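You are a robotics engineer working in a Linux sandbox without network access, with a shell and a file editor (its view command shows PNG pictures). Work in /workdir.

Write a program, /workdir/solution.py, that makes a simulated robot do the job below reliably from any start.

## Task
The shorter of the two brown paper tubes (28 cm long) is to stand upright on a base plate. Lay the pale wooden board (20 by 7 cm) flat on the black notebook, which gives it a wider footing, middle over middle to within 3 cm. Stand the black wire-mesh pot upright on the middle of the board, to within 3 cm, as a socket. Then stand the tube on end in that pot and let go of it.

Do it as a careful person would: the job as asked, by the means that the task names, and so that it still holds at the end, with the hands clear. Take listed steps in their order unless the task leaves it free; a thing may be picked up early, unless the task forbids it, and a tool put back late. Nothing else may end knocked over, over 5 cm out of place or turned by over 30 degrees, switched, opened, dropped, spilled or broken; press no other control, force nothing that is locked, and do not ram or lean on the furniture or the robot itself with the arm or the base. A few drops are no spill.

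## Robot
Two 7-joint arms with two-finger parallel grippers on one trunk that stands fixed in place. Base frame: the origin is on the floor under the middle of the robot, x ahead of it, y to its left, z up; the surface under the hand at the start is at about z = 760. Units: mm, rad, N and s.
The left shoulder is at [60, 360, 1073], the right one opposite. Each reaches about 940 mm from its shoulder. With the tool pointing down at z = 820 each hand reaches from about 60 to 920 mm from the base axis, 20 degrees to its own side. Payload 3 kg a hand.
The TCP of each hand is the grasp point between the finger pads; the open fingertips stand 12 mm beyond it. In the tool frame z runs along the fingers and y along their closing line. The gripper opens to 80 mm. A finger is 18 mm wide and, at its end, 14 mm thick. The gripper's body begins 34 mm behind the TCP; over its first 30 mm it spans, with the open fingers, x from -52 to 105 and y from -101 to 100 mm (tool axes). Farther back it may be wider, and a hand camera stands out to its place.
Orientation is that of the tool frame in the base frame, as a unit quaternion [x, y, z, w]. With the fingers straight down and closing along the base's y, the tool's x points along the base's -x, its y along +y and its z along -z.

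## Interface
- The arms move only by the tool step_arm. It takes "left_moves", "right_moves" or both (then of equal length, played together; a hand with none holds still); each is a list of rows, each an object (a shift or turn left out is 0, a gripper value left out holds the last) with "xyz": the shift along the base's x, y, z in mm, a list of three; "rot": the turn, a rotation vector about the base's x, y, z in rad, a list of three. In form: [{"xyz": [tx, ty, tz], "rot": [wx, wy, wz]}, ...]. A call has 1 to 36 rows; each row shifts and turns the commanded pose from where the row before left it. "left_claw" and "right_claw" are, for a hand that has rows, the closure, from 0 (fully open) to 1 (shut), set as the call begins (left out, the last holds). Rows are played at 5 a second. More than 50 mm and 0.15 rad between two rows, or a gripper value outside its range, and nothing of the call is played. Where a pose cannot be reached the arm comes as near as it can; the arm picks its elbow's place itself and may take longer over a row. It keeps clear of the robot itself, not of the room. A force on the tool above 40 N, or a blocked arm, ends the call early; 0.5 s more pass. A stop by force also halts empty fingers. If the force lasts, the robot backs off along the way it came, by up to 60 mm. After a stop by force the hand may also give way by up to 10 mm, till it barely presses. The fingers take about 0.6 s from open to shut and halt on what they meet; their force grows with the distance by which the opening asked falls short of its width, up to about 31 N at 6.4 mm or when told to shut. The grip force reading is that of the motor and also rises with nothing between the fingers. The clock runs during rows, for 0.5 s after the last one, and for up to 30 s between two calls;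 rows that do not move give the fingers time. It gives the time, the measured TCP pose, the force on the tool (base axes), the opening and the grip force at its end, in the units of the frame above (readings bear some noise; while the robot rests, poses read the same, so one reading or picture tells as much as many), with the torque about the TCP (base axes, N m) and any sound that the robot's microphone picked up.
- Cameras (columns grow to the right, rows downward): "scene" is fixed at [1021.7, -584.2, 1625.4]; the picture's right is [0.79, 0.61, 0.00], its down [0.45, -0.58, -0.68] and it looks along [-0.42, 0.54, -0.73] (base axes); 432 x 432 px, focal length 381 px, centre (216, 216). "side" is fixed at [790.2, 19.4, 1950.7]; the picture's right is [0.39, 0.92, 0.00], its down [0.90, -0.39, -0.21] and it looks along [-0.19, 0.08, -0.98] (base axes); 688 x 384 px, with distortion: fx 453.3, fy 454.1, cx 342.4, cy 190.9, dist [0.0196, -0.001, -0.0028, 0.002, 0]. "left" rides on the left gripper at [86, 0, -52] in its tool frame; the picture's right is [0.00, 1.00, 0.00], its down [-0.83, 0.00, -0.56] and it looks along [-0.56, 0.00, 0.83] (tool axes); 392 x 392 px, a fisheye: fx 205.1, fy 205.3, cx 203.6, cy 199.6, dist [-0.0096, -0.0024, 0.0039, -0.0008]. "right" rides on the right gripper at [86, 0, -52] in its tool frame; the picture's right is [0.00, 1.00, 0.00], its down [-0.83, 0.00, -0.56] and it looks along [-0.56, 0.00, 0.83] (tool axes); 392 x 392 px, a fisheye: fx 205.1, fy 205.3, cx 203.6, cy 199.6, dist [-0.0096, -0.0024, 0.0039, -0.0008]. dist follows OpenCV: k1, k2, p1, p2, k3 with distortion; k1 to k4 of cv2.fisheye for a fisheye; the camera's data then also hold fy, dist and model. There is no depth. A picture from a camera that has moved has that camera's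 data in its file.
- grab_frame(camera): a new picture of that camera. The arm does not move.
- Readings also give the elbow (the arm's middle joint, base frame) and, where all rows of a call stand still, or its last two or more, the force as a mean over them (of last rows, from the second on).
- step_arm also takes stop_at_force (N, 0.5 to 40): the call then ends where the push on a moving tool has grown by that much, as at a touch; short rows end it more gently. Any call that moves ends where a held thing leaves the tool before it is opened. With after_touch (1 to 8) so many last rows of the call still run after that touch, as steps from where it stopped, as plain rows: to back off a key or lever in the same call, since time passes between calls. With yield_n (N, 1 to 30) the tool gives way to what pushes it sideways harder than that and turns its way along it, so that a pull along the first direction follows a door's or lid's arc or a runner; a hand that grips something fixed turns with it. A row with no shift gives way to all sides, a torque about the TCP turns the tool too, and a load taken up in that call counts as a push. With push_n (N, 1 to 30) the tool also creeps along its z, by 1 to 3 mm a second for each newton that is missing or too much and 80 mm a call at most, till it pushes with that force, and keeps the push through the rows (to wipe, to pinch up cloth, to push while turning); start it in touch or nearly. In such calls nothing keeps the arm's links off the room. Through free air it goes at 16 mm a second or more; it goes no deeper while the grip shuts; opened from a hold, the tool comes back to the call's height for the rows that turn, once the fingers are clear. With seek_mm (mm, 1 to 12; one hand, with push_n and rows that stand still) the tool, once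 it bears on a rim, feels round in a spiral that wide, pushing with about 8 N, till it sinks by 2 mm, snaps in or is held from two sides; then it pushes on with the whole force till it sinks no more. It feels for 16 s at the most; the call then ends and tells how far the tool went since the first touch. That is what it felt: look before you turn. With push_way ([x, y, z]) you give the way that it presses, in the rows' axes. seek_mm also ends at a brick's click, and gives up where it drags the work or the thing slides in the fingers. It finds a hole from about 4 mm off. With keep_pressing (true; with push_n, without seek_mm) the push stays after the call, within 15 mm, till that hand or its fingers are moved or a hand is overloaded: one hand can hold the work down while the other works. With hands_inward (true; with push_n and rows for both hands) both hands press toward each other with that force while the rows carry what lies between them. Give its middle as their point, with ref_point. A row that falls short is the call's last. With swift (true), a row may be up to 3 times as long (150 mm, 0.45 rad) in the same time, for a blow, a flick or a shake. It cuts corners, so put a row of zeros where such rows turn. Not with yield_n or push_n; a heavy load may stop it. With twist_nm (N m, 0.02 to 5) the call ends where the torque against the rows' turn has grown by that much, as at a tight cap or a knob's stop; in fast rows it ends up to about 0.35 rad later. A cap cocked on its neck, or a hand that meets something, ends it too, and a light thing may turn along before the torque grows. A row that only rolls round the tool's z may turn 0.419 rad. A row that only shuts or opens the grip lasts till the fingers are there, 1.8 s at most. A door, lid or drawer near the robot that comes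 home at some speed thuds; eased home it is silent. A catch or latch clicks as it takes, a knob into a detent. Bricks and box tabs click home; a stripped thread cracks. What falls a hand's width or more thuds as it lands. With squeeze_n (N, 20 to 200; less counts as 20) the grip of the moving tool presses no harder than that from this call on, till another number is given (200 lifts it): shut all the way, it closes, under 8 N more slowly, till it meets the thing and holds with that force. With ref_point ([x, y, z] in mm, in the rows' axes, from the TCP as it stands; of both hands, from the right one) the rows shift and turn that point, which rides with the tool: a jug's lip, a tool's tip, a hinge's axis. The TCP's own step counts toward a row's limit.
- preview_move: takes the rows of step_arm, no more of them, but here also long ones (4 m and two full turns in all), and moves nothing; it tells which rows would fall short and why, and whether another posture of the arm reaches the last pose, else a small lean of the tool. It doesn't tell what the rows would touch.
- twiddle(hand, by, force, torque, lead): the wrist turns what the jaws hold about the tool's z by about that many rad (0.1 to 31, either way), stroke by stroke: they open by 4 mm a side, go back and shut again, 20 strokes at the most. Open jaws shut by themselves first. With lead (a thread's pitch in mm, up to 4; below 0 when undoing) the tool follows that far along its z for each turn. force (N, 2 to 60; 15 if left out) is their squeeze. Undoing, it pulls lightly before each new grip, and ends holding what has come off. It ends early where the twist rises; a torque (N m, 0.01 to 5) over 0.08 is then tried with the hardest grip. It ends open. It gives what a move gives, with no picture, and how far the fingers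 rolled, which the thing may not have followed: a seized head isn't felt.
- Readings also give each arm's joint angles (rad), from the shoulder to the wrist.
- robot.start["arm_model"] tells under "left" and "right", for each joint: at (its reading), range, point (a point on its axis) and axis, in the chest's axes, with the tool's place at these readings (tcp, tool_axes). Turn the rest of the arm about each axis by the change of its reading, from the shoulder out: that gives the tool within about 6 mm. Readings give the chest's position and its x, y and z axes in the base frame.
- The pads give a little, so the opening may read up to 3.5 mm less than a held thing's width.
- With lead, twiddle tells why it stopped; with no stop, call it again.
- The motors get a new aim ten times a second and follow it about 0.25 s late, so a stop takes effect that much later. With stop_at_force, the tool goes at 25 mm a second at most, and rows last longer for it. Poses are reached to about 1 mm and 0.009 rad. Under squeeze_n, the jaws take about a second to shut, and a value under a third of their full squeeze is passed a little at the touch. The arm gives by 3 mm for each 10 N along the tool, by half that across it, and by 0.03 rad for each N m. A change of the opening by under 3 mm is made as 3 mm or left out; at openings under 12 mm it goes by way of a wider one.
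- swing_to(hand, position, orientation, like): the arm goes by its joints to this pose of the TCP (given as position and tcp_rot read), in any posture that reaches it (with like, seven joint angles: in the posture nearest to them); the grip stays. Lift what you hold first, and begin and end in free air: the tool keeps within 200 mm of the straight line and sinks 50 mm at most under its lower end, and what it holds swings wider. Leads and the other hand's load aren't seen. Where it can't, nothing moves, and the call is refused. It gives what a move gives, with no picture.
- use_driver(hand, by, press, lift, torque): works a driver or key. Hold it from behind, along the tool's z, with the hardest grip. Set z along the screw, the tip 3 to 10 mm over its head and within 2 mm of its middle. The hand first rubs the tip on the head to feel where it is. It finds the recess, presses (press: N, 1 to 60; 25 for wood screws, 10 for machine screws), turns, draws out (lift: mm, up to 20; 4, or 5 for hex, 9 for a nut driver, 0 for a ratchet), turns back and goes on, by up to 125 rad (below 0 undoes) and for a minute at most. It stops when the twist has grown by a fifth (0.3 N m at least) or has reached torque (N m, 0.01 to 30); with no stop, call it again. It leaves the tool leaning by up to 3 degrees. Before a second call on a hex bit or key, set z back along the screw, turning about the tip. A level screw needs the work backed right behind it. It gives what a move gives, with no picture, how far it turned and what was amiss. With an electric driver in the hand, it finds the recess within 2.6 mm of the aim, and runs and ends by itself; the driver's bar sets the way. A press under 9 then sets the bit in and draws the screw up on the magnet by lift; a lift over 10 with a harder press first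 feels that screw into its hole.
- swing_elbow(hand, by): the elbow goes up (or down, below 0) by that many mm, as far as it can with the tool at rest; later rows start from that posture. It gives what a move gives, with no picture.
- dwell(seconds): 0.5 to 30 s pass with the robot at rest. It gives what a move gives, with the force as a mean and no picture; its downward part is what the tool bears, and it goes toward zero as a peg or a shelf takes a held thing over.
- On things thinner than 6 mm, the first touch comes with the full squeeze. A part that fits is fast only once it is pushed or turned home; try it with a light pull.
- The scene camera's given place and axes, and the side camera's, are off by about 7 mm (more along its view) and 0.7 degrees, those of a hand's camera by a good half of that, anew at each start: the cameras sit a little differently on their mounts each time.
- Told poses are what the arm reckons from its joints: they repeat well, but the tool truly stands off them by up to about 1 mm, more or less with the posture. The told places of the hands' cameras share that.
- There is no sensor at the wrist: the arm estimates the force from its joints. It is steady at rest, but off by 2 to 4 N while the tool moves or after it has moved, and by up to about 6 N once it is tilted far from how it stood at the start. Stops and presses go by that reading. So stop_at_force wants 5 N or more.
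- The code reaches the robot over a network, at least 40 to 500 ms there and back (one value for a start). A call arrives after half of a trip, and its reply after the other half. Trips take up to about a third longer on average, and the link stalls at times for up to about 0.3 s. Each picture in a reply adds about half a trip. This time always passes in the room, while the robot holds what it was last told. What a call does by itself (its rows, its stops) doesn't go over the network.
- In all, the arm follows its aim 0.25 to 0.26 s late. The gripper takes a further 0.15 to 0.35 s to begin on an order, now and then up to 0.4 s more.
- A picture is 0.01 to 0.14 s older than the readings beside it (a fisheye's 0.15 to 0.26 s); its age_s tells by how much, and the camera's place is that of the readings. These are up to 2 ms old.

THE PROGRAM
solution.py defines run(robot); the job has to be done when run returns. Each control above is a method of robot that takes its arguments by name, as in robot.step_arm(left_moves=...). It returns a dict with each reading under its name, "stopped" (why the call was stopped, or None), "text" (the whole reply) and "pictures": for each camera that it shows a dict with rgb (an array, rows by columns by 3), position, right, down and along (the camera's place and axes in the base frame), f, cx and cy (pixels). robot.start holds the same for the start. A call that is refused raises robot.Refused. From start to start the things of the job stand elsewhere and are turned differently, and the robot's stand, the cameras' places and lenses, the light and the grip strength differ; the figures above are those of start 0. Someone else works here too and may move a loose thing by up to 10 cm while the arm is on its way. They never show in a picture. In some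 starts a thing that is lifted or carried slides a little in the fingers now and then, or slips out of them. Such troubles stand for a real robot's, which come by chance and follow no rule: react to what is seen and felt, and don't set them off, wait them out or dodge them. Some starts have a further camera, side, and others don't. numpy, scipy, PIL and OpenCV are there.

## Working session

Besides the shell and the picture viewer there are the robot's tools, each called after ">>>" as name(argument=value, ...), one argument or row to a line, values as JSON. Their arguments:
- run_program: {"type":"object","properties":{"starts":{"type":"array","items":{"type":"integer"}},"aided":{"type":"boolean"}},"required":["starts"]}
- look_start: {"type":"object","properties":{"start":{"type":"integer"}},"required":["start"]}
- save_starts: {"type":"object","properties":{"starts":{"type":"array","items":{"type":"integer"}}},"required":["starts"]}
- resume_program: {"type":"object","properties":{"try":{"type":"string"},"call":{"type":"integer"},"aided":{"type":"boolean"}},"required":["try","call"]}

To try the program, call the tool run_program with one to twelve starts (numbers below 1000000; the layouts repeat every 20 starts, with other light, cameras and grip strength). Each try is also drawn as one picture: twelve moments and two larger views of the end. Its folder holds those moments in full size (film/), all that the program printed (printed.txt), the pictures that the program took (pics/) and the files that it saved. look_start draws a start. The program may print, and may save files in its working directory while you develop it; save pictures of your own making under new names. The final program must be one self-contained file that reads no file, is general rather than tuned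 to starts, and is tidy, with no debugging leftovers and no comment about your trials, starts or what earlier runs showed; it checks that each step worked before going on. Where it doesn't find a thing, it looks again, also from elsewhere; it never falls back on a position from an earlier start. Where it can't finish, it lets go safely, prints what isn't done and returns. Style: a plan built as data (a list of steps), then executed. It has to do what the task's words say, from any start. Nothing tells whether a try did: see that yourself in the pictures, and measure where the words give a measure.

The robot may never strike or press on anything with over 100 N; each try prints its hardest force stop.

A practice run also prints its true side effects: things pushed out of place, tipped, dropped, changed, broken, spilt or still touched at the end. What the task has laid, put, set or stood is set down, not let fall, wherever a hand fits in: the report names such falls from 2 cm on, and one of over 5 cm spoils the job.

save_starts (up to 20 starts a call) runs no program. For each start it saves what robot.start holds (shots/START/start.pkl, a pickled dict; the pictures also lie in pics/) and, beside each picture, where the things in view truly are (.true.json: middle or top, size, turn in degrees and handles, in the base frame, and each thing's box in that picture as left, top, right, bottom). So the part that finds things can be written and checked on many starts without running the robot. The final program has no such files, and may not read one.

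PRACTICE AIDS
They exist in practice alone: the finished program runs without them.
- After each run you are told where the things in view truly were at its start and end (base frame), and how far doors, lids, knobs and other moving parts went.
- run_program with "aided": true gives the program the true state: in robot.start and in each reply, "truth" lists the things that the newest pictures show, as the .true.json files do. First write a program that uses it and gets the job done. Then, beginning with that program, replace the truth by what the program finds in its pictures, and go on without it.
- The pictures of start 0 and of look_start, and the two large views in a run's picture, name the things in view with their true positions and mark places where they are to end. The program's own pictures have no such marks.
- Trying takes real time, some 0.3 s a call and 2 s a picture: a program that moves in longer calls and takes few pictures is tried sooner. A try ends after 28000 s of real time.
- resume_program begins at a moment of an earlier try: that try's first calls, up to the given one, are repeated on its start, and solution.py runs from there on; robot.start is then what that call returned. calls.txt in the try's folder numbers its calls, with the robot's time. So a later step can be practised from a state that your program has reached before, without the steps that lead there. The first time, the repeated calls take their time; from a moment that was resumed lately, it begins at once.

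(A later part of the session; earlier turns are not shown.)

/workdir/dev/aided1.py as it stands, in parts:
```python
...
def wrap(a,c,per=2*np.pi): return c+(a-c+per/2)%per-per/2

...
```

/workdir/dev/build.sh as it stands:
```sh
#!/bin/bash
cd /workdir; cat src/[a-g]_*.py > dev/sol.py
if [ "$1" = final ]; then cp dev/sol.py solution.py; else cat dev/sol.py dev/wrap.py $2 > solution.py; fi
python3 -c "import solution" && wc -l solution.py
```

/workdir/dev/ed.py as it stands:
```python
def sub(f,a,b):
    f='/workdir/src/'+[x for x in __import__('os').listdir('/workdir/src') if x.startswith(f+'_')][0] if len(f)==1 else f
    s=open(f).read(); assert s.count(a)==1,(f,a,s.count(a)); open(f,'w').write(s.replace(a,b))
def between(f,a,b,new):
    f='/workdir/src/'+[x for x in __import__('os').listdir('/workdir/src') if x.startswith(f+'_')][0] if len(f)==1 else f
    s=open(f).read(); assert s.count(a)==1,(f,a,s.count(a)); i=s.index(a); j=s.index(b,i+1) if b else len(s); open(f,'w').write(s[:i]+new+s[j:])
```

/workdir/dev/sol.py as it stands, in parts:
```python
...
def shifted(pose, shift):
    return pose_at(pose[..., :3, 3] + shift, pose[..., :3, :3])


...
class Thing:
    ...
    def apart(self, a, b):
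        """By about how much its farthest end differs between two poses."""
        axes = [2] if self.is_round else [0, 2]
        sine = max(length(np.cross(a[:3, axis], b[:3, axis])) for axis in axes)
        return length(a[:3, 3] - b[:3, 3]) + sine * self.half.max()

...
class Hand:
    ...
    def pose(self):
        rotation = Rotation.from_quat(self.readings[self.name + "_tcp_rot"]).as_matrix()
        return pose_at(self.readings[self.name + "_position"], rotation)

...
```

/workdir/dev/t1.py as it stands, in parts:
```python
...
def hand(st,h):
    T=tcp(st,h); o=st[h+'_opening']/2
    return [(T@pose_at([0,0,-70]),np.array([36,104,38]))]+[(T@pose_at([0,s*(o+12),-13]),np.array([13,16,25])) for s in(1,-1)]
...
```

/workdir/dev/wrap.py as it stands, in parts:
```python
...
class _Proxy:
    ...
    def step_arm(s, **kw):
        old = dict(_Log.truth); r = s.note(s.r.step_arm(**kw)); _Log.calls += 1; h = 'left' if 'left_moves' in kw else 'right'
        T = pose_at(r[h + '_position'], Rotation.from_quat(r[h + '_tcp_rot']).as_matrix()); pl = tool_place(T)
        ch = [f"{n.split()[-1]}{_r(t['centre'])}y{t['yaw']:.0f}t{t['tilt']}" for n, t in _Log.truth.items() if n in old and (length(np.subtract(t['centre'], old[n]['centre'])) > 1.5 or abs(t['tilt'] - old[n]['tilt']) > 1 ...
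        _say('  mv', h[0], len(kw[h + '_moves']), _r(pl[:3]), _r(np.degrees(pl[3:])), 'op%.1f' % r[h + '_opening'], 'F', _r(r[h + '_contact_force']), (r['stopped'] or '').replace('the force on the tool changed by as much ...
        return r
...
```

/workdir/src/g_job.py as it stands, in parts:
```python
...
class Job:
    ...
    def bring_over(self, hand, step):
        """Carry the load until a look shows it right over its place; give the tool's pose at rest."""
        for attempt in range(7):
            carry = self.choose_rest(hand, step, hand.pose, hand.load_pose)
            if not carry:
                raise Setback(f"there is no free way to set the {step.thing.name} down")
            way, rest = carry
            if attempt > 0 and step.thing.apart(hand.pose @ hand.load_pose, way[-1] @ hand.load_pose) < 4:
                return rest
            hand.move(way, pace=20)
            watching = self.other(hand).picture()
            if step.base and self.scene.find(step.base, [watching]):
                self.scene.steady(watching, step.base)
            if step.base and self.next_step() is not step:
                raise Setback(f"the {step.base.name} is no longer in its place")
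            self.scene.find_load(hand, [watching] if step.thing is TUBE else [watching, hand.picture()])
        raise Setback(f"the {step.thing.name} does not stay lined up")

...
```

>>> run_program(
  starts=[7,8,9,18],
  aided=true,
)

```text
start 7: the program ran to its end; ended at 241 s after 129 calls; force stops 0; side effects: none; picture: runs/011_start7/film.png
truly, at the start (base frame, mm): scrap board middle [595.0, -234.0, 766.0], turned 90.0 degrees; notebook middle [636.0, 65.0, 766.0], turned 89.0 degrees; pen pot middle [680.0, 507.0, 809.0], turned -57.0 degrees; short kraft paper roll middle [740.0, 190.0, 788.0], turned -180.0 degrees; glue nozzle cap middle [925.0, -230.0, 896.0], turned -110.0 degrees; stapler arm middle [835.0, -79.0, 801.0], turned to -0.0 degrees (shut 0.0, open 9.0); spare slat middle [805.0, 470.0, 762.0], turned 91.0 degrees; glue stick cap middle [885.0, -350.0, 842.0], turned -70.0 degrees; stapler middle [835.0, -80.0, 776.0], turned 98.0 degrees; white glue bottle middle [925.0, -230.0, 823.0], turned -110.0 degrees
truly, at the end (base frame, mm): scrap board middle [638.0, 65.0, 779.0], turned -1.0 degrees; notebook middle [636.0, 65.0, 766.0], turned 89.0 degrees; pen pot middle [635.0, 63.0, 834.0], turned -55.0 degrees; short kraft paper roll middle [634.0, 67.0, 930.0], turned -144.0 degrees; glue stick cap middle [885.0, -350.0, 842.0], turned -70.0 degrees; glue nozzle cap middle [925.0, -230.0, 896.0], turned -110.0 degrees; bone folder middle [805.0, -315.0, 763.0], turned 96.0 degrees; glue stick middle [885.0, -350.0, 804.0], turned -70.0 degrees; spare slat middle [805.0, 470.0, 762.0], turned 91.0 degrees; spring clamp arm middle [867.0, -470.0, 773.0], turned to -0.0 degrees (shut 0.0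, open 36.0); white glue bottle middle [925.0, -230.0, 823.0], turned -110.0 degrees; spring clamp middle [864.0, -501.0, 773.0], turned 2.0 degrees; stapler arm middle [835.0, -79.0, 801.0], turned to -0.0 degrees (shut 0.0, open 9.0); bamboo skewer middle [924.0, 459.0, 761.0], turned 90.0 degrees; spring clamp arm middle [841.0, -589.0, 773.0], turned to -0.0 degrees (shut 0.0, open 36.0); bamboo skewer middle [939.0, 441.0, 761.0], turned 89.0 degrees
truly, parts that move: stapler arm turns from 0 (shut) to 9 (open) degrees: -0 at the start, -0 to -0 on the way, -0 at the end; spring clamp arm turns from 0 (shut) to 36 (open) degrees: -0 at the start, -0 to -0 on the way, -0 at the end; spring clamp arm turns from 0 (shut) to 36 (open) degrees: -0 at the start, -0 to -0 on the way, -0 at the end; spring clamp arm turns from 0 (shut) to 36 (open) degrees: -0 at the start, -0 to -0 on the way, -0 at the end; binder clip handle turns from 0 (shut) to 42 (open) degrees: -0 at the start, -0 to -0 on the way, -0 at the end; binder clip handle turns from 0 (shut) to 42 (open) degrees: -0 at the start, -0 to -0 on the way, -0 at the end; binder clip handle turns from 0 (shut) to 42 (open) degrees: -0 at the start, -0 to -0 on the way, -0 at the end; left glasses arm turns from 0 (shut) to 72 (open) degrees: 0 at the start, 0 to 0 on the way, 0 at the end
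Setback: the pot slipped out of the fingers.
Setback: the pot slipped out of the fingers.

start 8: the program ran to its end; ended at 398 s after 207 calls; force stops 0; side effects: none; picture: runs/011_start8/film.png
truly, at the start (base frame, mm): scrap board middle [591.0, -282.0, 766.0], turned 90.0 degrees; notebook middle [723.0, -14.0, 766.0], turned -30.0 degrees; pen pot middle [653.0, 476.0, 809.0], turned 170.0 degrees; short kraft paper roll middle [778.0, 289.0, 788.0], turned 17.0 degrees; bone folder middle [855.0, -265.0, 763.0], turned 96.0 degrees; glue nozzle cap middle [975.0, -180.0, 896.0], turned -110.0 degrees; glue stick cap middle [935.0, -300.0, 842.0], turned -70.0 degrees; stapler arm middle [885.0, -28.0, 801.0], turned to -0.0 degrees (shut 0.0, open 9.0)
truly, at the end (base frame, mm): scrap board middle [727.0, -10.0, 779.0], turned 60.0 degrees; notebook middle [723.0, -14.0, 766.0], turned -30.0 degrees; pen pot middle [727.0, -10.0, 834.0], turned 163.0 degrees; short kraft paper roll middle [726.0, -12.0, 931.0], turned -28.0 degrees; glue stick cap middle [935.0, -300.0, 842.0], turned -70.0 degrees; bone folder middle [855.0, -265.0, 763.0], turned 96.0 degrees; glue stick middle [935.0, -300.0, 804.0], turned -70.0 degrees; glue nozzle cap middle [975.0, -180.0, 896.0], turned -110.0 degrees; spring clamp arm middle [917.0, -420.0, 773.0], turned to -0.0 degrees (shut 0.0, open 36.0); spare slat middle [855.0, 520.0, 762.0], turned 91.0 degrees; spring clamp middle [914.0, -451.0, 773.0], turned 2.0 degrees; spring clamp arm middle [891.0, -539.0, 773.0], turned to -0.0 degrees (shut 0.0, open 36.0)
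truly, parts that move: stapler arm turns from 0 (shut) to 9 (open) degrees: -0 at the start, -0 to -0 on the way, -0 at the end; spring clamp arm turns from 0 (shut) to 36 (open) degrees: -0 at the start, -0 to -0 on the way, -0 at the end; spring clamp arm turns from 0 (shut) to 36 (open) degrees: -0 at the start, -0 to -0 on the way, -0 at the end; binder clip handle turns from 0 (shut) to 42 (open) degrees: -0 at the start, -0 to -0 on the way, -0 at the end; binder clip handle turns from 0 (shut) to 42 (open) degrees: -0 at the start, -0 to -0 on the way, -0 at the end; left glasses arm turns from 0 (shut) to 72 (open) degrees: 0 at the start, 0 to 0 on the way, 0 at the end; spring clamp arm turns from 0 (shut) to 36 (open) degrees: -0 at the start, -0 to -0 on the way, -0 at the end
Setback: the pot is not to be seen.
Setback: the pot is not to be seen.
Setback: the pot is not to be seen.
Not done: stand the pot upright on the middle of the board.
Not done: stand the tube on end in the pot.

start 9: the program ran to its end; ended at 222 s after 124 calls; force stops 0; side effects: none; picture: runs/011_start9/film.png
truly, at the start (base frame, mm): scrap board middle [662.0, -243.0, 766.0], turned 90.0 degrees; notebook middle [723.0, 28.0, 766.0], turned -119.0 degrees; pen pot middle [680.0, 361.0, 809.0], turned -13.0 degrees; short kraft paper roll middle [864.0, 254.0, 788.0], turned -6.0 degrees
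truly, at the end (base frame, mm): scrap board middle [724.0, 28.0, 779.0], turned -29.0 degrees; notebook middle [723.0, 28.0, 766.0], turned -119.0 degrees; pen pot middle [722.0, 28.0, 834.0], turned -7.0 degrees; short kraft paper roll middle [723.0, 28.0, 931.0], turned 123.0 degrees; bone folder middle [905.0, -315.0, 763.0], turned 96.0 degrees; glue stick cap middle [985.0, -350.0, 842.0], turned -70.0 degrees; spare slat middle [905.0, 470.0, 762.0], turned 91.0 degrees; glue nozzle cap middle [1025.0, -230.0, 896.0], turned -110.0 degrees; glue stick middle [985.0, -350.0, 804.0], turned -70.0 degrees
truly, parts that move: stapler arm turns from 0 (shut) to 9 (open) degrees: -0 at the start, -0 to -0 on the way, -0 at the end; spring clamp arm turns from 0 (shut) to 36 (open) degrees: -0 at the start, -0 to -0 on the way, -0 at the end; binder clip handle turns from 0 (shut) to 42 (open) degrees: -0 at the start, -0 to -0 on the way, -0 at the end; binder clip handle turns from 0 (shut) to 42 (open) degrees: -0 at the start, -0 to -0 on the way, -0 at the end; binder clip handle turns from 0 (shut) to 42 (open) degrees: -0 at the start, -0 to -0 on the way, -0 at the end; left glasses arm turns from 0 (shut) to 72 (open) degrees: 0 at the start, 0 to 0 on the way, 0 at the end
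Setback: the pot is not where it was seen before.
Setback: the tube slipped out of the fingers.

start 18: the program ran to its end; ended at 200 s after 96 calls; force stops 0; side effects: none; picture: runs/011_start18/film.png
truly, at the start (base frame, mm): scrap board middle [688.0, -359.0, 766.0], turned 90.0 degrees; notebook middle [751.0, -93.0, 766.0], turned -4.0 degrees; pen pot middle [775.0, 392.0, 809.0], turned -156.0 degrees; short kraft paper roll middle [840.0, 140.0, 788.0], turned -180.0 degrees
truly, at the end (base frame, mm): scrap board middle [755.0, -94.0, 779.0], turned 85.0 degrees; notebook middle [751.0, -93.0, 766.0], turned -4.0 degrees; pen pot middle [755.0, -93.0, 834.0], turned -164.0 degrees; short kraft paper roll middle [755.0, -93.0, 930.0], turned -119.0 degrees; bone folder middle [905.0, -365.0, 763.0], turned 96.0 degrees; glue stick cap middle [985.0, -400.0, 842.0], turned -70.0 degrees; spare slat middle [905.0, 420.0, 762.0], turned 91.0 degrees; glue nozzle cap middle [1025.0, -280.0, 896.0], turned -110.0 degrees; glue stick middle [985.0, -400.0, 804.0], turned -70.0 degrees
truly, parts that move: spring clamp arm turns from 0 (shut) to 36 (open) degrees: -0 at the start, -0 to -0 on the way, -0 at the end; stapler arm turns from 0 (shut) to 9 (open) degrees: -0 at the start, -0 to -0 on the way, -0 at the end; spring clamp arm turns from 0 (shut) to 36 (open) degrees: -0 at the start, -0 to -0 on the way, -0 at the end; binder clip handle turns from 0 (shut) to 42 (open) degrees: -0 at the start, -0 to -0 on the way, -0 at the end; binder clip handle turns from 0 (shut) to 42 (open) degrees: -0 at the start, -0 to -0 on the way, -0 at the end; spring clamp arm turns from 0 (shut) to 36 (open) degrees: -0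 at the start, -0 to -0 on the way, -0 at the end; left glasses arm turns from 0 (shut) to 72 (open) degrees: 0 at the start, 0 to 0 on the way, 0 at the end
```

```bash
cd /workdir; cat > dev/brief.sh <<'EOF'
#!/bin/bash
# brief.sh dir : loads, setbacks and their lead-up
for d in "$@"; do echo "== $d"; grep -E -B${B:-2} "SETBACK|CRASH|preview" $d/res.txt | cut -c1-200; grep -E " load " $d/res.txt | cut -c1-150; done
EOF
chmod +x dev/brief.sh; dev/brief.sh runs/011_start{7,9,18}; sed -n '/STEP stand the tube/,$p' runs/011_start8/res.txt | cut -c1-170 | head -42
```

```text
== runs/011_start7
  85.9 #47   mv l 5 [680, 546, 844] [179, 0, 0] op4.9 F [0, 1, 2] 
  88.0 #49   mv l 29 [676, 498, 916] [179, 0, 0] op0.0 F [-1, 2, 0] stopped in row 7 (left hand): the held thing left the tool pot[660, 486, 809]y-53t0
  88.0 #49 SETBACK the pot slipped out of the fingers
--
 120.1 #65   mv l 5 [652, 450, 844] [166, 0, 0] op4.0 F [1, 1, 2] 
 122.8 #67   mv l 27 [644, 328, 916] [166, 0, 0] op0.0 F [0, 1, 0] stopped in row 11 (left hand): the held thing left the tool pot[646, 400, 809]y-57t0
 122.8 #67 SETBACK the pot slipped out of the fingers
  43.8 #21 load board [6, 7] [0.82] prior 0.81 kept [634, 67, 838] yaw -1 lean 0.2 err [-1.3, 0.4, -1.1]
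  46.2 #25 load board [8, 9] [0.8] prior 0.80 kept [636, 65, 838] yaw -2 lean 0.3 err [-0.9, 0.4, -0.9]
 158.8 #87 load pot [24, 25] [0.79] prior 0.77 kept [635, 63, 881] yaw 126 lean 0.2 err [-0.7, 1.1, 0.5]
 207.5 #113 load tube [32] [0.67] prior 0.34 NEW 23.7 [635, 59, 1048] yaw 88 lean 6.0 err [0.2, -1.4, 1.1]
 209.9 #116 load tube [33] [0.69] prior 0.68 kept [635, 64, 1057] yaw -116 lean 0.2 err [0.1, -2.0, 1.2]
== runs/011_start9
  76.4 #44   mv l 6 [672, 399, 899] [191, 0, 0] op38.1 F [-1, 2, 1]  pot[742, 366, 809]y-14t0
  76.4 #45 find pot [15] True [0.1, 0.44, 0.86, 0.85, 0.87] [738, 366, 809] yaw 0 lean 0.0 err [-3.6, -0.3, 0.0]
  76.4 #45 SETBACK the pot is not where it was seen before
--
 145.8 #87   mv l 5 [841, 258, 792] [173, 0, 0] op45.1 F [-1, 1, -1] 
 149.6 #89   mv l 36 [811, 202, 985] [197, 0, 0] op28.6 F [0, 2, -2] stopped in row 15 (left hand): the held thing left the tool roll[780, 303, 789]y18t156
 149.6 #89 SETBACK the tube slipped out of the fingers
  43.4 #21 load board [6, 7] [0.91] prior 0.58 NEW 3.5 [718, 26, 834] yaw -30 lean 0.3 err [-0.8, 0.2, 0.3]
  45.7 #25 load board [8, 9] [0.91] prior 0.92 kept [724, 27, 838] yaw -30 lean 0.3 err [-0.3, 0.4, 0.2]
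 108.7 #65 load pot [20, 21] [0.81] prior 0.75 NEW 2.0 [724, 27, 881] yaw 3 lean 1.6 err [1.2, -0.7, -0.3]
 188.1 #108 load tube [32] [0.7] prior 0.31 NEW 17.9 [723, 25, 1049] yaw -92 lean 4.5 err [0.3, -0.1, -0.0]
 190.2 #111 load tube [33] [0.7] prior 0.70 kept [722, 28, 1057] yaw -45 lean 0.1 err [0.5, 0.3, 0.0]
== runs/011_start18
  47.0 #21 load board [6, 7] [0.81] prior 0.80 kept [748, -97, 838] yaw 86 lean 0.3 err [0.8, 1.2, 0.2]
  50.5 #25 load board [8, 9] [0.82] prior 0.80 kept [753, -93, 837] yaw 86 lean 0.3 err [0.3, 0.8, 0.3]
 103.6 #51 load pot [16, 17] [0.7] prior 0.69 kept [756, -93, 881] yaw -83 lean 0.2 err [1.6, -2.4, 1.8]
 159.2 #77 load tube [24] [0.71] prior 0.44 NEW 15.2 [754, -90, 1044] yaw 122 lean 1.2 err [-0.4, 1.6, -7.1]
 162.1 #80 load tube [25] [0.74] prior 0.56 NEW 8.9 [755, -93, 1065] yaw -146 lean 0.1 err [-0.6, 0.8, 1.6]
 165.0 #83 load tube [26] [0.69] prior 0.69 kept [755, -93, 1056] yaw -146 lean 0.1 err [-0.8, 1.6, 1.4]
 110.6 #66 STEP stand the tube on end in the pot
 116.1 #70   mv r 14 [553, -131, 1046] [215, 0, -46] op80.0 F [-4, -1, 1] 
 118.6 #71   mv l 10 [756, 282, 932] [197, 0, 0] op80.0 F [-1, 2, 0] 
 119.7 #72   mv l 2 [756, 284, 932] [197, 0, 0] op80.0 F [-1, 3, -1] 
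 119.7 #73 find tube [24] True [0.83, 0.83] [777, 290, 788] yaw 17 lean 90.0 err [-1.3, 1.2, 0.0]
 121.8 #74   mv l 6 [755, 283, 847] [197, 0, 0] op80.0 F [-1, 2, 0] 
 121.8 #75 find tube [25] True [0.67, 0.72] [776, 291, 788] yaw 16 lean 90.0 err [-2.1, 1.5, 0.0]
 125.4 #76   mv l 13 [754, 285, 792] [196, 0, 0] op80.0 F [-2, 2, 0] 
 128.6 #77   mv l 5 [754, 284, 792] [196, 0, 0] op45.6 F [-2, 1, 0] 
 136.3 #79   mv l 35 [727, -5, 1079] [269, 0, 90] op45.6 F [-5, 2, -1]  roll[727, -10, 1055]y170t90
 136.3 #80 find pot [26] True [0.71, 0.75] [727, -10, 834] yaw 0 lean 0.0 err [-0.0, 0.3, 0.0]
 136.3 #80 load tube [26] [0.62] prior 0.56 NEW 10.0 [727, -9, 1048] yaw 108 lean 0.7 err [0.2, 1.1, -6.8]
 138.3 #82   mv l 4 [727, -6, 1086] [270, 0, 91] op45.6 F [-4, 1, 0]  roll[726, -12, 1063]y-101t91
 138.3 #83 find pot [27] True [0.71, 0.73] [727, -10, 834] yaw 0 lean 0.0 err [-0.0, 0.3, 0.0]
 138.3 #83 load tube [27] [0.64] prior 0.58 NEW 7.2 [727, -12, 1062] yaw 89 lean 0.4 err [1.0, 0.1, -1.0]
 140.5 #85   mv l 4 [727, -4, 1081] [269, 0, 91] op45.6 F [-5, 1, 0]  roll[726, -9, 1057]y-102t91
 140.5 #86 find pot [28] True [0.71, 0.73] [727, -10, 834] yaw 0 lean 0.0 err [-0.0, 0.3, 0.0]
 140.5 #86 load tube [28] [0.66] prior 0.61 NEW 3.2 [727, -8, 1055] yaw -106 lean 0.4 err [0.9, 0.9, -2.3]
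 146.8 #88   mv l 25 [727, -6, 968] [269, 0, 91] op45.6 F [-4, 1, 0]  roll[726, -11, 945]y-97t91
 149.3 #89   mv l 15 [727, -6, 955] [269, 0, 91] op45.6 F [-4, 1, 2] stopped in row 10 (left hand): TOUCH roll[726, -11, 931]y-99t91
 151.3 #90   mv l 5 [727, -6, 955] [269, 0, 91] op79.6 F [-4, 2, 1] 
 153.7 #91   mv l 9 [728, 115, 953] [269, 0, 91] op79.6 F [-4, 2, 0] 
 153.7 #93 find pot [29, 30] True [0.54, 0.48, 0.54, 0.54, 0.5] [727, -11, 834] yaw 0 lean 0.0 err [0.1, -0.5, 0.0]
 153.7 #93 find tube [29, 30] True [0.6, 0.7] [723, -19, 932] yaw -111 lean 4.1 err [-3.0, -6.9, 0.8]
 162.1 #94   mv l 26 [650, 340, 1080] [180, 0, 0] op79.6 F [-1, 1, 0] 
 165.7 #95   mv r 14 [649, -340, 1080] [180, 0, 0] op80.0 F [-1, 1, 0] 
 165.7 #97 find notebook [31, 32] True [0.75, 0.75] [725, -14, 766] yaw 59 lean 0.0 err [1.9, -0.2, 0.5]
 165.7 #97 find board [31, 32] True [0.65, 0.71] [728, -11, 779] yaw 59 lean 0.0 err [0.9, -1.1, 0.0]
 165.7 #97 find pot [31, 32] False [0.33, 0.37, 0.33, 0.33, 0.36] None 
 165.7 #97 find tube [31, 32] True [0.52, 0.6, 0.52, 0.52, 0.57] [729, -16, 926] yaw -118 lean 6.1 err [2.6, -3.6, -4.9]
 165.7 #97 find pot [31, 32] False [0.34, 0.34, 0.37] None 
 177.1 #99   mv l 10 [640, 170, 1150] [180, 0, 0] op79.6 F [0, 3, -1] 
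 179.8 #101   mv r 10 [641, -169, 1150] [180, 0, 0] op80.0 F [0, -2, 0] 
 179.8 #103 find pot [33, 34] False [0.36, 0.36, 0.41] None 
 188.5 #105   mv l 13 [479, 259, 1090] [140, 0, -40] op79.6 F [-2, 1, 0] 
 191.8 #107   mv r 13 [480, -261, 1090] [220, 0, -40] op80.0 F [-3, 0, -2] 
 191.8 #109 find pot [35, 36] False [0.38, 0.38, 0.39] None 
 200.9 #111   mv l 14 [600, 560, 1080] [180, 0, 0] op79.6 F [-1, 1, 0] 
 204.4 #113   mv r 14 [599, -560, 1080] [180, 0, 0] op80.0 F [-1, -1, 0] 
 204.4 #115 find pot [37, 38] False [0.41, 0.41, 0.4] None 
 213.2 #117   mv l 13 [730, 300, 1110] [180, 0, -23] op79.6 F [-2, 1, 1] 
 216.5 #119   mv r 13 [731, -300, 1110] [180, 0, -22] op80.0 F [-2, -1, -1] 
```

```bash
cd /workdir; python3 - <<'EOF'
import sys; sys.path.insert(0,'dev')
from ed import *
sub('g','''            if attempt > 0 and step.thing.apart(hand.pose @ hand.load_pose, way[-1] @ hand.load_pose) < 4:
''','''            level = shifted(rest, (hand.pose[2, 3] - rest[2, 3]) * Z)
            if attempt > 0 and step.thing.apart(hand.pose @ hand.load_pose, level @ hand.load_pose) < 4:
''')
sub('dev/wrap.py',"""'op%.1f' % r[h + '_opening'],""","""'op%.1f/%.0f' % (r[h + '_opening'], r[h + '_finger_force']),""")
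EOF
dev/build.sh;  python3 dev/show.py runs/011_start8 29 30 31 32
```

```text
1025 solution.py
```

View /tmp/show.png

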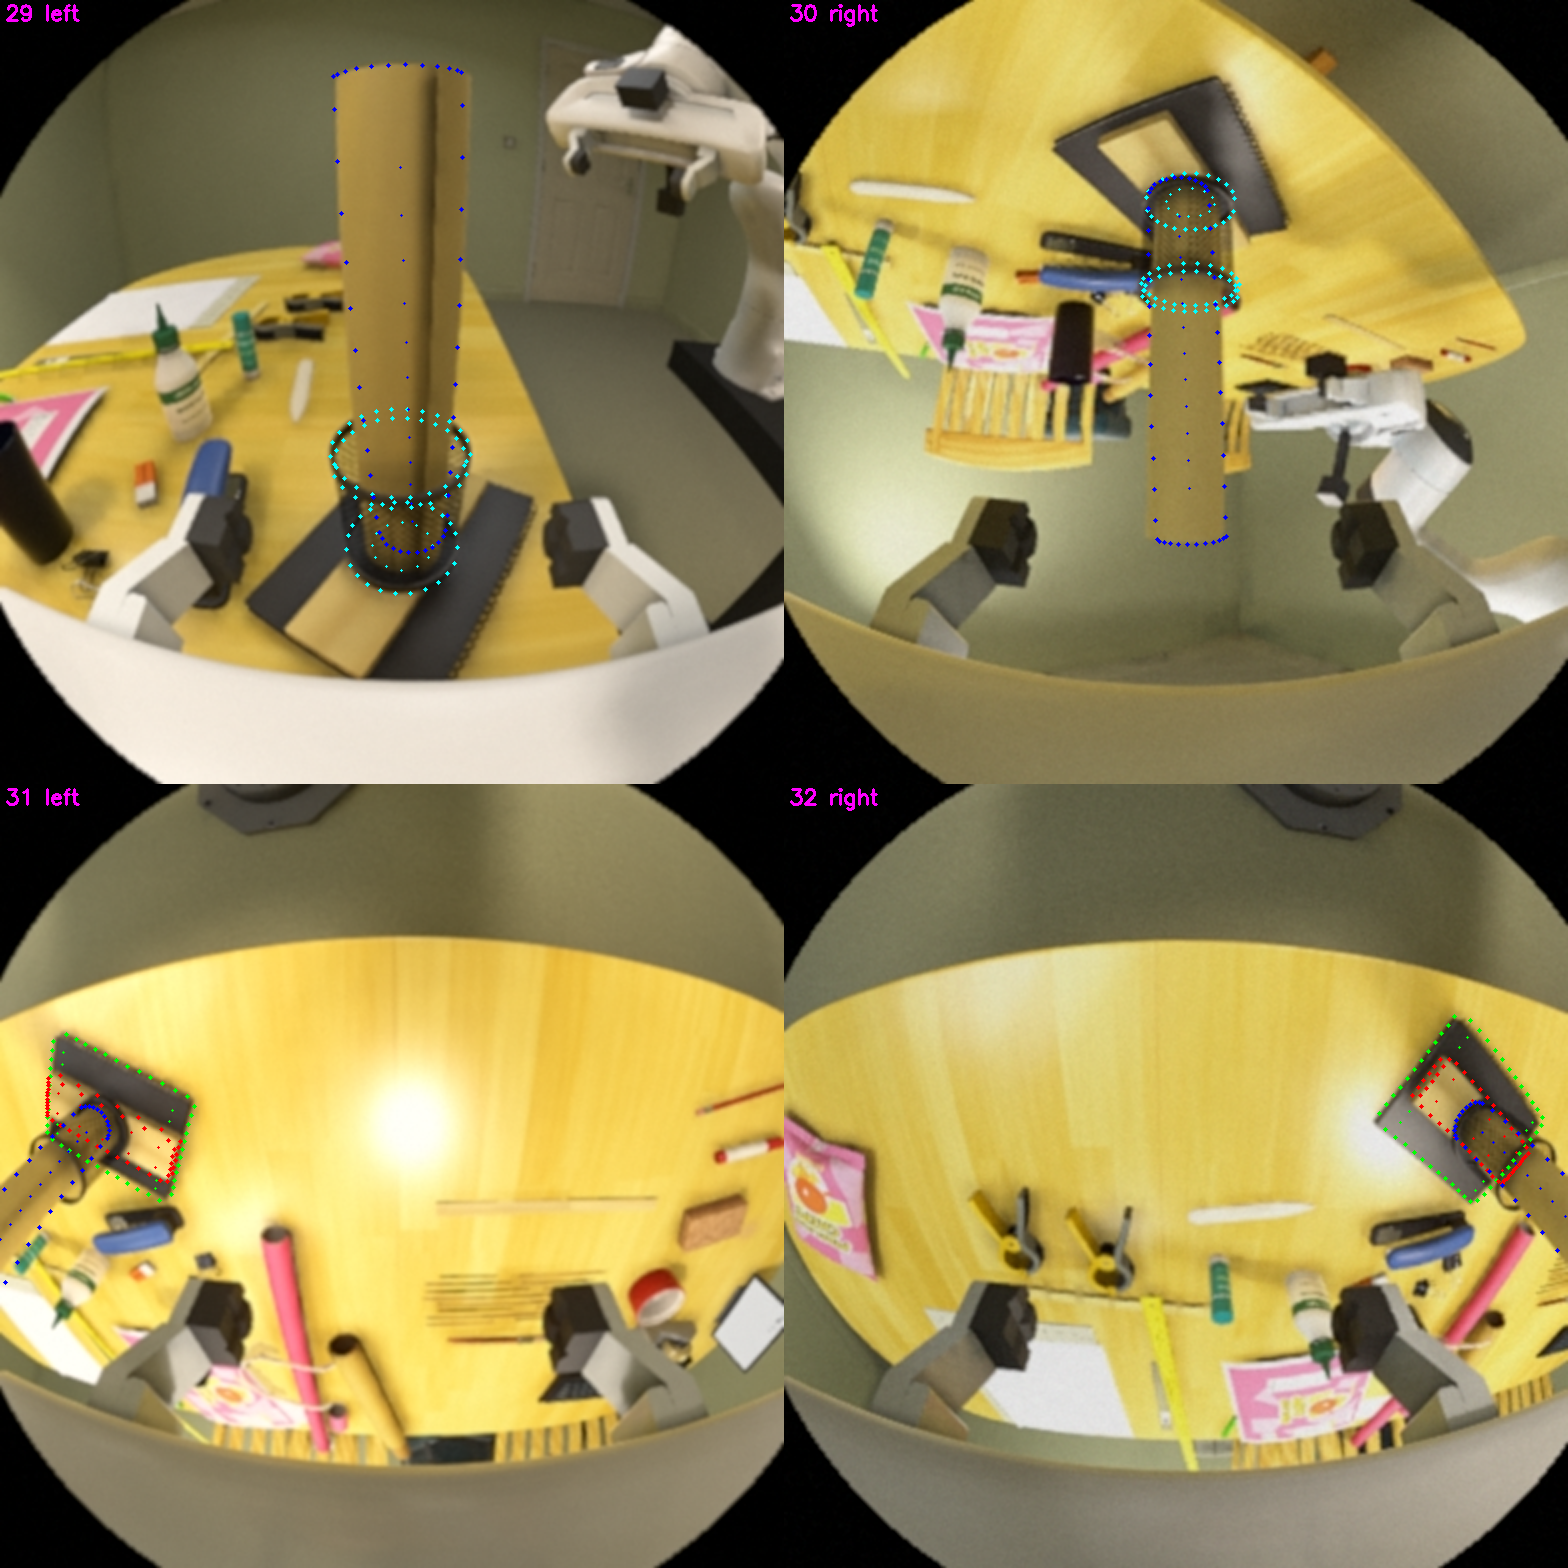

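>>> run_program(
  starts=[7,10,11,12],
  aided=true,
)

```text
start 7: the program ran to its end; ended at 198 s after 108 calls; force stops 0; side effects: none; picture: runs/012_start7/film.png
truly, at the start (base frame, mm): scrap board middle [595.0, -234.0, 766.0], turned 90.0 degrees; notebook middle [636.0, 65.0, 766.0], turned 89.0 degrees; pen pot middle [680.0, 507.0, 809.0], turned -57.0 degrees; short kraft paper roll middle [740.0, 190.0, 788.0], turned -180.0 degrees; glue nozzle cap middle [925.0, -230.0, 896.0], turned -110.0 degrees; stapler arm middle [835.0, -79.0, 801.0], turned to -0.0 degrees (shut 0.0, open 9.0); spare slat middle [805.0, 470.0, 762.0], turned 91.0 degrees; glue stick cap middle [885.0, -350.0, 842.0], turned -70.0 degrees; stapler middle [835.0, -80.0, 776.0], turned 98.0 degrees; white glue bottle middle [925.0, -230.0, 823.0], turned -110.0 degrees
truly, at the end (base frame, mm): scrap board middle [637.0, 66.0, 779.0], turned -1.0 degrees; notebook middle [636.0, 65.0, 766.0], turned 89.0 degrees; pen pot middle [628.0, 67.0, 834.0], turned -60.0 degrees; short kraft paper roll middle [623.0, 69.0, 930.0], turned -130.0 degrees; glue stick cap middle [885.0, -350.0, 842.0], turned -70.0 degrees; glue nozzle cap middle [925.0, -230.0, 896.0], turned -110.0 degrees; bone folder middle [805.0, -315.0, 763.0], turned 96.0 degrees; glue stick middle [885.0, -350.0, 804.0], turned -70.0 degrees; spare slat middle [805.0, 470.0, 762.0], turned 91.0 degrees; spring clamp arm middle [867.0, -470.0, 773.0], turned to -0.0 degrees (shut 0.0, open 36.0); white glue bottle middle [925.0, -230.0, 823.0], turned -110.0 degrees; spring clamp middle [864.0, -501.0, 773.0], turned 2.0 degrees; stapler arm middle [835.0, -79.0, 801.0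], turned to -0.0 degrees (shut 0.0, open 9.0); bamboo skewer middle [924.0, 459.0, 761.0], turned 90.0 degrees; spring clamp arm middle [841.0, -589.0, 773.0], turned to -0.0 degrees (shut 0.0, open 36.0); bamboo skewer middle [939.0, 441.0, 761.0], turned 89.0 degrees
truly, parts that move: stapler arm turns from 0 (shut) to 9 (open) degrees: -0 at the start, -0 to -0 on the way, -0 at the end; spring clamp arm turns from 0 (shut) to 36 (open) degrees: -0 at the start, -0 to -0 on the way, -0 at the end; spring clamp arm turns from 0 (shut) to 36 (open) degrees: -0 at the start, -0 to -0 on the way, -0 at the end; spring clamp arm turns from 0 (shut) to 36 (open) degrees: -0 at the start, -0 to -0 on the way, -0 at the end; binder clip handle turns from 0 (shut) to 42 (open) degrees: -0 at the start, -0 to -0 on the way, -0 at the end; binder clip handle turns from 0 (shut) to 42 (open) degrees: -0 at the start, -0 to -0 on the way, -0 at the end; binder clip handle turns from 0 (shut) to 42 (open) degrees: -0 at the start, -0 to -0 on the way, -0 at the end; left glasses arm turns from 0 (shut) to 72 (open) degrees: 0 at the start, 0 to 0 on the way, 0 at the end
Setback: the pot slipped out of the fingers.

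start 10: the program ran to its end; ended at 363 s after 184 calls; force stops 0; side effects: scrap board was dropped, not set down; scrap board was let fall 5 cm into its place; picture: runs/012_start10/film.png
truly, at the start (base frame, mm): scrap board middle [628.0, -359.0, 766.0], turned 90.0 degrees; notebook middle [651.0, -21.0, 766.0], turned 104.0 degrees; pen pot middle [713.0, 348.0, 809.0], turned -153.0 degrees; short kraft paper roll middle [790.0, 140.0, 788.0], turned -180.0 degrees
truly, at the end (base frame, mm): scrap board middle [645.0, -6.0, 779.0], turned 14.0 degrees; notebook middle [651.0, -21.0, 766.0], turned 104.0 degrees; pen pot middle [639.0, -7.0, 834.0], turned -151.0 degrees; short kraft paper roll middle [640.0, -4.0, 930.0], turned -160.0 degrees; glue stick cap middle [935.0, -400.0, 842.0], turned -70.0 degrees; bone folder middle [855.0, -365.0, 763.0], turned 96.0 degrees; glue nozzle cap middle [975.0, -280.0, 896.0], turned -110.0 degrees; spare slat middle [855.0, 420.0, 762.0], turned 91.0 degrees; glue stick middle [935.0, -400.0, 804.0], turned -70.0 degrees; stapler arm middle [885.0, -128.0, 801.0], turned to -0.0 degrees (shut 0.0, open 9.0); white glue bottle middle [975.0, -280.0, 823.0], turned -110.0 degrees; spring clamp arm middle [917.0, -520.0, 773.0], turned to -0.0 degrees (shut 0.0, open 36.0); pencil middle [690.0, 660.0, 764.0], turned 110.0 degrees
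truly, parts that move: stapler arm turns from 0 (shut) to 9 (open) degrees: -0 at the start, -0 to -0 on the way, -0 at the end; spring clamp arm turns from 0 (shut) to 36 (open) degrees: -0 at the start, -0 to -0 on the way, -0 at the end; spring clamp arm turns from 0 (shut) to 36 (open) degrees: -0 at the start, -0 to -0 on the way, -0 at the end; spring clamp arm turns from 0 (shut) to 36 (open) degrees: -0 at the start, -0 to -0 on the way, -0 at the end; binder clip handle turns from 0 (shut) to 42 (open) degrees: -0 at the start, -0 to -0 on the way, -0 at the end; binder clip handle turns from 0 (shut) to 42 (open) degrees: -0 at the start, -0 to -0 on the way, -0 at the end; left glasses arm turns from 0 (shut) to 72 (open) degrees: 0 at the start, 0 to 0 on the way, 0 at the end; binder clip handle turns from 0 (shut) to 42 (open) degrees: -0 at the start, -0 to -0 on the way, -0 at the end
Setback: the board slipped out of the fingers.
Setback: the board slipped out of the fingers.
Setback: the pot is not to be seen.
Setback: the pot is not to be seen.
Not done: stand the pot upright on the middle of the board.
Not done: stand the tube on end in the pot.

start 11: the program ran to its end; ended at 171 s after 97 calls; force stops 0; side effects: none; picture: runs/012_start11/film.png
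truly, at the start (base frame, mm): scrap board middle [659.0, -455.0, 766.0], turned 90.0 degrees; notebook middle [742.0, -102.0, 766.0], turned 103.0 degrees; pen pot middle [835.0, 429.0, 809.0], turned 140.0 degrees; short kraft paper roll middle [833.0, 166.0, 788.0], turned 3.0 degrees
truly, at the end (base frame, mm): scrap board middle [743.0, -95.0, 779.0], turned -167.0 degrees; notebook middle [742.0, -102.0, 766.0], turned 103.0 degrees; pen pot middle [743.0, -107.0, 834.0], turned 118.0 degrees; short kraft paper roll middle [742.0, -112.0, 931.0], turned 99.0 degrees; bone folder middle [905.0, -365.0, 763.0], turned 96.0 degrees; glue stick cap middle [985.0, -400.0, 842.0], turned -70.0 degrees; spare slat middle [905.0, 420.0, 762.0], turned 91.0 degrees; glue nozzle cap middle [1025.0, -280.0, 896.0], turned -110.0 degrees; glue stick middle [985.0, -400.0, 804.0], turned -70.0 degrees
truly, parts that move: stapler arm turns from 0 (shut) to 9 (open) degrees: -0 at the start, -0 to -0 on the way, -0 at the end; spring clamp arm turns from 0 (shut) to 36 (open) degrees: -0 at the start, -0 to -0 on the way, -0 at the end; spring clamp arm turns from 0 (shut) to 36 (open) degrees: -0 at the start, -0 to -0 on the way, -0 at the end; binder clip handle turns from 0 (shut) to 42 (open) degrees: -0 at the start, -0 to -0 on the way, -0 at the end; binder clip handle turns from 0 (shut) to 42 (open) degrees: -0 at the start, -0 to -0 on the way, -0 at the end; spring clamp arm turns from 0 (shut) to 36 (open) degrees: -0 at the start, -0 to -0 on the way, -0 at the end; left glasses arm turns from 0 (shut) to 72 (open) degrees: 0 at the start, 0 to 0 on the way, 0 at the end

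start 12: the program ran to its end; ended at 291 s after 143 calls; force stops 0; side effects: none; picture: runs/012_start12/film.png
truly, at the start (base frame, mm): scrap board middle [692.0, -329.0, 766.0], turned 90.0 degrees; notebook middle [618.0, 16.0, 766.0], turned 161.0 degrees; pen pot middle [700.0, 436.0, 809.0], turned -125.0 degrees; short kraft paper roll middle [740.0, 190.0, 788.0], turned -180.0 degrees
truly, at the end (base frame, mm): scrap board middle [616.0, 18.0, 779.0], turned 72.0 degrees; notebook middle [618.0, 16.0, 766.0], turned 161.0 degrees; pen pot middle [615.0, 17.0, 834.0], turned -132.0 degrees; short kraft paper roll middle [619.0, 24.0, 930.0], turned 110.0 degrees; glue stick cap middle [885.0, -350.0, 842.0], turned -70.0 degrees; glue nozzle cap middle [925.0, -230.0, 896.0], turned -110.0 degrees; bone folder middle [805.0, -315.0, 763.0], turned 96.0 degrees; glue stick middle [885.0, -350.0, 804.0], turned -70.0 degrees; spare slat middle [805.0, 470.0, 762.0], turned 91.0 degrees; spring clamp arm middle [867.0, -470.0, 773.0], turned to -0.0 degrees (shut 0.0, open 36.0); white glue bottle middle [925.0, -230.0, 823.0], turned -110.0 degrees; spring clamp middle [864.0, -501.0, 773.0], turned 2.0 degrees; stapler arm middle [835.0, -79.0, 801.0], turned to -0.0 degrees (shut 0.0, open 9.0); bamboo skewer middle [924.0, 459.0, 761.0], turned 90.0 degrees; spring clamp arm middle [841.0, -589.0, 773.0], turned to -0.0 degrees (shut 0.0, open 36.0); bamboo skewer middle [939.0, 441.0, 761.0], turned 89.0 degrees
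truly, parts that move: spring clamp arm turns from 0 (shut) to 36 (open) degrees: -0 at the start, -0 to -0 on the way, -0 at the end; stapler arm turns from 0 (shut) to 9 (open) degrees: -0 at the start, -0 to -0 on the way, -0 at the end; spring clamp arm turns from 0 (shut) to 36 (open) degrees: -0 at the start, -0 to -0 on the way, -0 at the end; binder clip handle turns from 0 (shut) to 42 (open) degrees: -0 at the start, -0 to -0 on the way, -0 at the end; binder clip handle turns from 0 (shut) to 42 (open) degrees: -0 at the start, -0 to -0 on the way, -0 at the end; left glasses arm turns from 0 (shut) to 72 (open) degrees: 0 at the start, 0 to 0 on the way, 0 at the end; binder clip handle turns from 0 (shut) to 42 (open) degrees: -0 at the start, -0 to -0 on the way, -0 at the end
```

```bash
cd /workdir; dev/brief.sh runs/012_start{7,10,11,12} | head -70; sed -n '/STEP stand the pot/,/STEP stand the tube/p' runs/012_start11/res.txt | cut -c1-170 | head -24
```

```text
== runs/012_start7
  82.8 #47   mv l 5 [680, 545, 844] [179, 0, 0] op4.9/39 F [-1, 1, 1] 
  85.6 #49   mv l 29 [667, 410, 917] [178, 0, 0] op0.0/28 F [0, 1, 1] stopped in row 12 (left hand): the held thing left the tool pot[670, 399, 812]y-53t2
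  85.6 #49 SETBACK the pot slipped out of the fingers
  42.0 #21 load board [6, 7] [0.84] prior 0.82 kept [632, 67, 837] yaw -1 lean 0.3 err [-1.6, 0.5, 0.4]
  44.4 #25 load board [8, 9] [0.81] prior 0.77 NEW 3.8 [638, 66, 840] yaw -1 lean 0.7 err [-0.5, -0.1, 2.2]
 121.3 #69 load pot [20, 21] [0.81] prior 0.80 kept [634, 66, 881] yaw 127 lean 0.2 err [1.0, 1.5, 0.3]
 167.7 #95 load tube [28] [0.65] prior 0.64 kept [634, 65, 1056] yaw 44 lean 0.1 err [-0.2, 1.1, 1.7]
== runs/012_start10
  36.6 #17   mv r 5 [629, -359, 775] [270, 0, 0] op59.2/39 F [-2, -1, 2] 
  38.5 #19   mv r 23 [631, -329, 847] [263, 0, 0] op8.7/0 F [-1, -2, 0] stopped in row 6 (right hand): the held thing left the tool
  38.5 #19 SETBACK the board slipped out of the fingers
--
  72.0 #35   mv r 5 [629, -358, 774] [270, 0, 0] op59.2/39 F [0, 0, 0] 
  77.4 #37   mv r 23 [649, -20, 847] [194, 0, 0] op8.7/0 F [-1, -1, 0] stopped in row 23 (right hand): the held thing left the tool board[645, -6, 779]y14t0
  77.4 #37 SETBACK the board slipped out of the fingers
--
 240.2 #126 find pot [37, 38] False [0.41, 0.41, 0.44] None 
 240.2 #126 STEP stand the pot upright on the middle of the board
 240.2 #126 SETBACK the pot is not to be seen
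--
 296.8 #154 find pot [47, 48] False [0.42, 0.41, 0.44] None 
 296.8 #154 STEP stand the pot upright on the middle of the board
 296.8 #154 SETBACK the pot is not to be seen
 112.9 #57 load pot [14, 15] [0.82] prior 0.68 NEW 2.2 [645, -10, 882] yaw 7 lean 0.6 err [-0.2, -1.6, 2.2]
 115.4 #61 load pot [16, 17] [0.83] prior 0.83 kept [639, -9, 881] yaw -120 lean 0.3 err [-0.4, -2.0, 2.2]
 164.2 #88 load tube [25] [0.6] prior 0.42 NEW 14.6 [637, -14, 1051] yaw -107 lean 3.0 err [-0.8, -2.9, -0.2]
 166.4 #91 load tube [26] [0.64] prior 0.62 kept [639, -9, 1057] yaw 72 lean 0.1 err [-1.2, -2.9, -1.3]
== runs/012_start11
  42.0 #21 load board [6, 7] [0.81] prior 0.73 NEW 2.5 [734, -98, 836] yaw -167 lean 0.7 err [0.1, -0.1, 3.4]
  44.3 #25 load board [8, 9] [0.72] prior 0.67 NEW 4.6 [742, -96, 836] yaw -166 lean 1.5 err [0.3, 0.2, 1.8]
  88.6 #51 load pot [16, 17] [0.78] prior 0.61 NEW 2.3 [737, -97, 882] yaw -7 lean 0.4 err [-0.5, -2.1, 1.1]
  90.9 #55 load pot [18, 19] [0.77] prior 0.75 kept [741, -96, 882] yaw 153 lean 0.1 err [-0.3, -1.8, 1.9]
 138.0 #81 load tube [26] [0.59] prior 0.30 NEW 30.7 [740, -95, 1044] yaw -79 lean 6.9 err [-0.7, 2.9, -3.0]
 140.3 #84 load tube [27] [0.59] prior 0.56 kept [741, -109, 1057] yaw -33 lean 0.4 err [-1.2, 3.1, -2.2]
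== runs/012_start12
  44.7 #21 load board [6, 7] [0.82] prior 0.82 kept [618, 19, 837] yaw 73 lean 0.6 err [-0.2, 1.0, -1.0]
  47.7 #25 load board [8, 9] [0.86] prior 0.85 kept [616, 18, 838] yaw 72 lean 0.5 err [0.7, 1.2, 0.0]
  95.2 #51 load pot [16, 17] [0.81] prior 0.74 NEW 1.7 [616, 17, 883] yaw 55 lean 0.4 err [-0.0, -0.2, 0.7]
 144.8 #76 load tube [24] [0.67] prior 0.47 NEW 10.1 [616, 14, 1054] yaw 68 lean 2.1 err [-1.2, -4.8, -0.4]
 147.8 #79 load tube [25] [0.67] prior 0.65 kept [615, 17, 1056] yaw 59 lean 0.2 err [0.4, -4.3, -0.3]
 205.4 #104 load tube [32] [0.51] prior 0.48 kept [739, 257, 861] yaw -0 lean 90.0 err [-0.0, -2.0, 9.4]
 254.2 #127 load tube [37] [0.66] prior 0.57 NEW 6.3 [612, 14, 1056] yaw 77 lean 1.8 err [-0.5, -2.9, 2.1]
 257.2 #130 load tube [38] [0.66] prior 0.59 NEW 10.7 [618, 22, 1047] yaw -70 lean 0.7 err [-0.6, -2.3, -7.8]
  63.8 #36 STEP stand the pot upright on the middle of the board
  69.9 #40   mv r 19 [687, -302, 1046] [255, 0, -46] op80.1/0 F [4, 0, 0] 
  72.4 #41   mv l 10 [778, 456, 980] [193, 0, -17] op37.6/0 F [-1, 0, 1] 
  73.4 #42   mv l 2 [778, 456, 981] [193, 0, -17] op37.6/0 F [-1, 0, 1] 
  73.4 #43 find pot [14] True [0.85, 0.86] [832, 429, 809] yaw 0 lean 0.0 err [-2.9, -0.3, 0.0]
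  75.6 #44   mv l 6 [805, 461, 898] [193, 0, -17] op37.6/0 F [-2, 0, 2] 
  75.6 #45 find pot [15] True [0.84, 0.86] [833, 429, 809] yaw 0 lean 0.0 err [-1.5, -0.1, 0.0]
  79.2 #46   mv l 13 [822, 465, 845] [194, 0, -17] op37.6/0 F [-1, 0, 2] 
  81.4 #47   mv l 5 [822, 465, 846] [194, 0, -17] op5.3/33 F [-1, 0, 3]  pot[832, 429, 809]y136t0
  88.6 #49   mv l 33 [737, -59, 918] [178, 0, -17] op5.3/33 F [-1, 1, 0]  pot[738, -95, 881]y120t1
  88.6 #50 find board [16] True [0.8, 0.83] [741, -96, 779] yaw -166 lean 0.0 err [-2.0, -1.0, 0.0]
  88.6 #51 load pot [16, 17] [0.78] prior 0.61 NEW 2.3 [737, -97, 882] yaw -7 lean 0.4 err [-0.5, -2.1, 1.1]
  90.9 #53   mv l 4 [740, -57, 918] [179, 0, -18] op5.3/33 F [-2, 0, 0]  pot[741, -94, 881]y120t1
  90.9 #54 find board [18] True [0.8, 0.82] [741, -96, 779] yaw -166 lean 0.0 err [-2.0, -1.0, 0.0]
  90.9 #55 load pot [18, 19] [0.77] prior 0.75 kept [741, -96, 882] yaw 153 lean 0.1 err [-0.3, -1.8, 1.9]
  94.5 #57   mv l 10 [741, -58, 881] [179, 0, -18] op5.3/33 F [-1, 1, 1]  pot[742, -94, 844]y120t1
  96.8 #58   mv l 15 [741, -57, 871] [178, 0, -17] op5.3/33 F [0, 0, 3] stopped in row 9 (left hand): TOUCH pot[741, -94, 834]y120t1
  98.8 #59   mv l 5 [741, -57, 871] [178, 0, -17] op38.3/0 F [-1, 0, 3] 
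 101.1 #60   mv l 9 [704, -55, 985] [178, 0, -17] op38.3/0 F [-1, -1, 1] 
 101.1 #62 find board [20, 21] True [0.78, 0.83] [741, -96, 779] yaw -166 lean 0.0 err [-2.0, -1.0, 0.0]
 101.1 #62 find pot [20, 21] True [0.73, 0.7] [739, -95, 834] yaw 177 lean 0.0 err [-2.9, -0.6, 0.0]
 106.7 #63   mv l 17 [650, 339, 1081] [180, 0, 0] op79.4/0 F [0, 0, 1] 
 111.1 #64   mv r 19 [650, -340, 1079] [180, 0, 0] op80.1/0 F [0, 0, 1] 
 111.1 #66 find notebook [22, 23] True [0.78, 0.81] [741, -101, 766] yaw -166 lean 0.0 err [-1.0, 0.6, 0.5]
```

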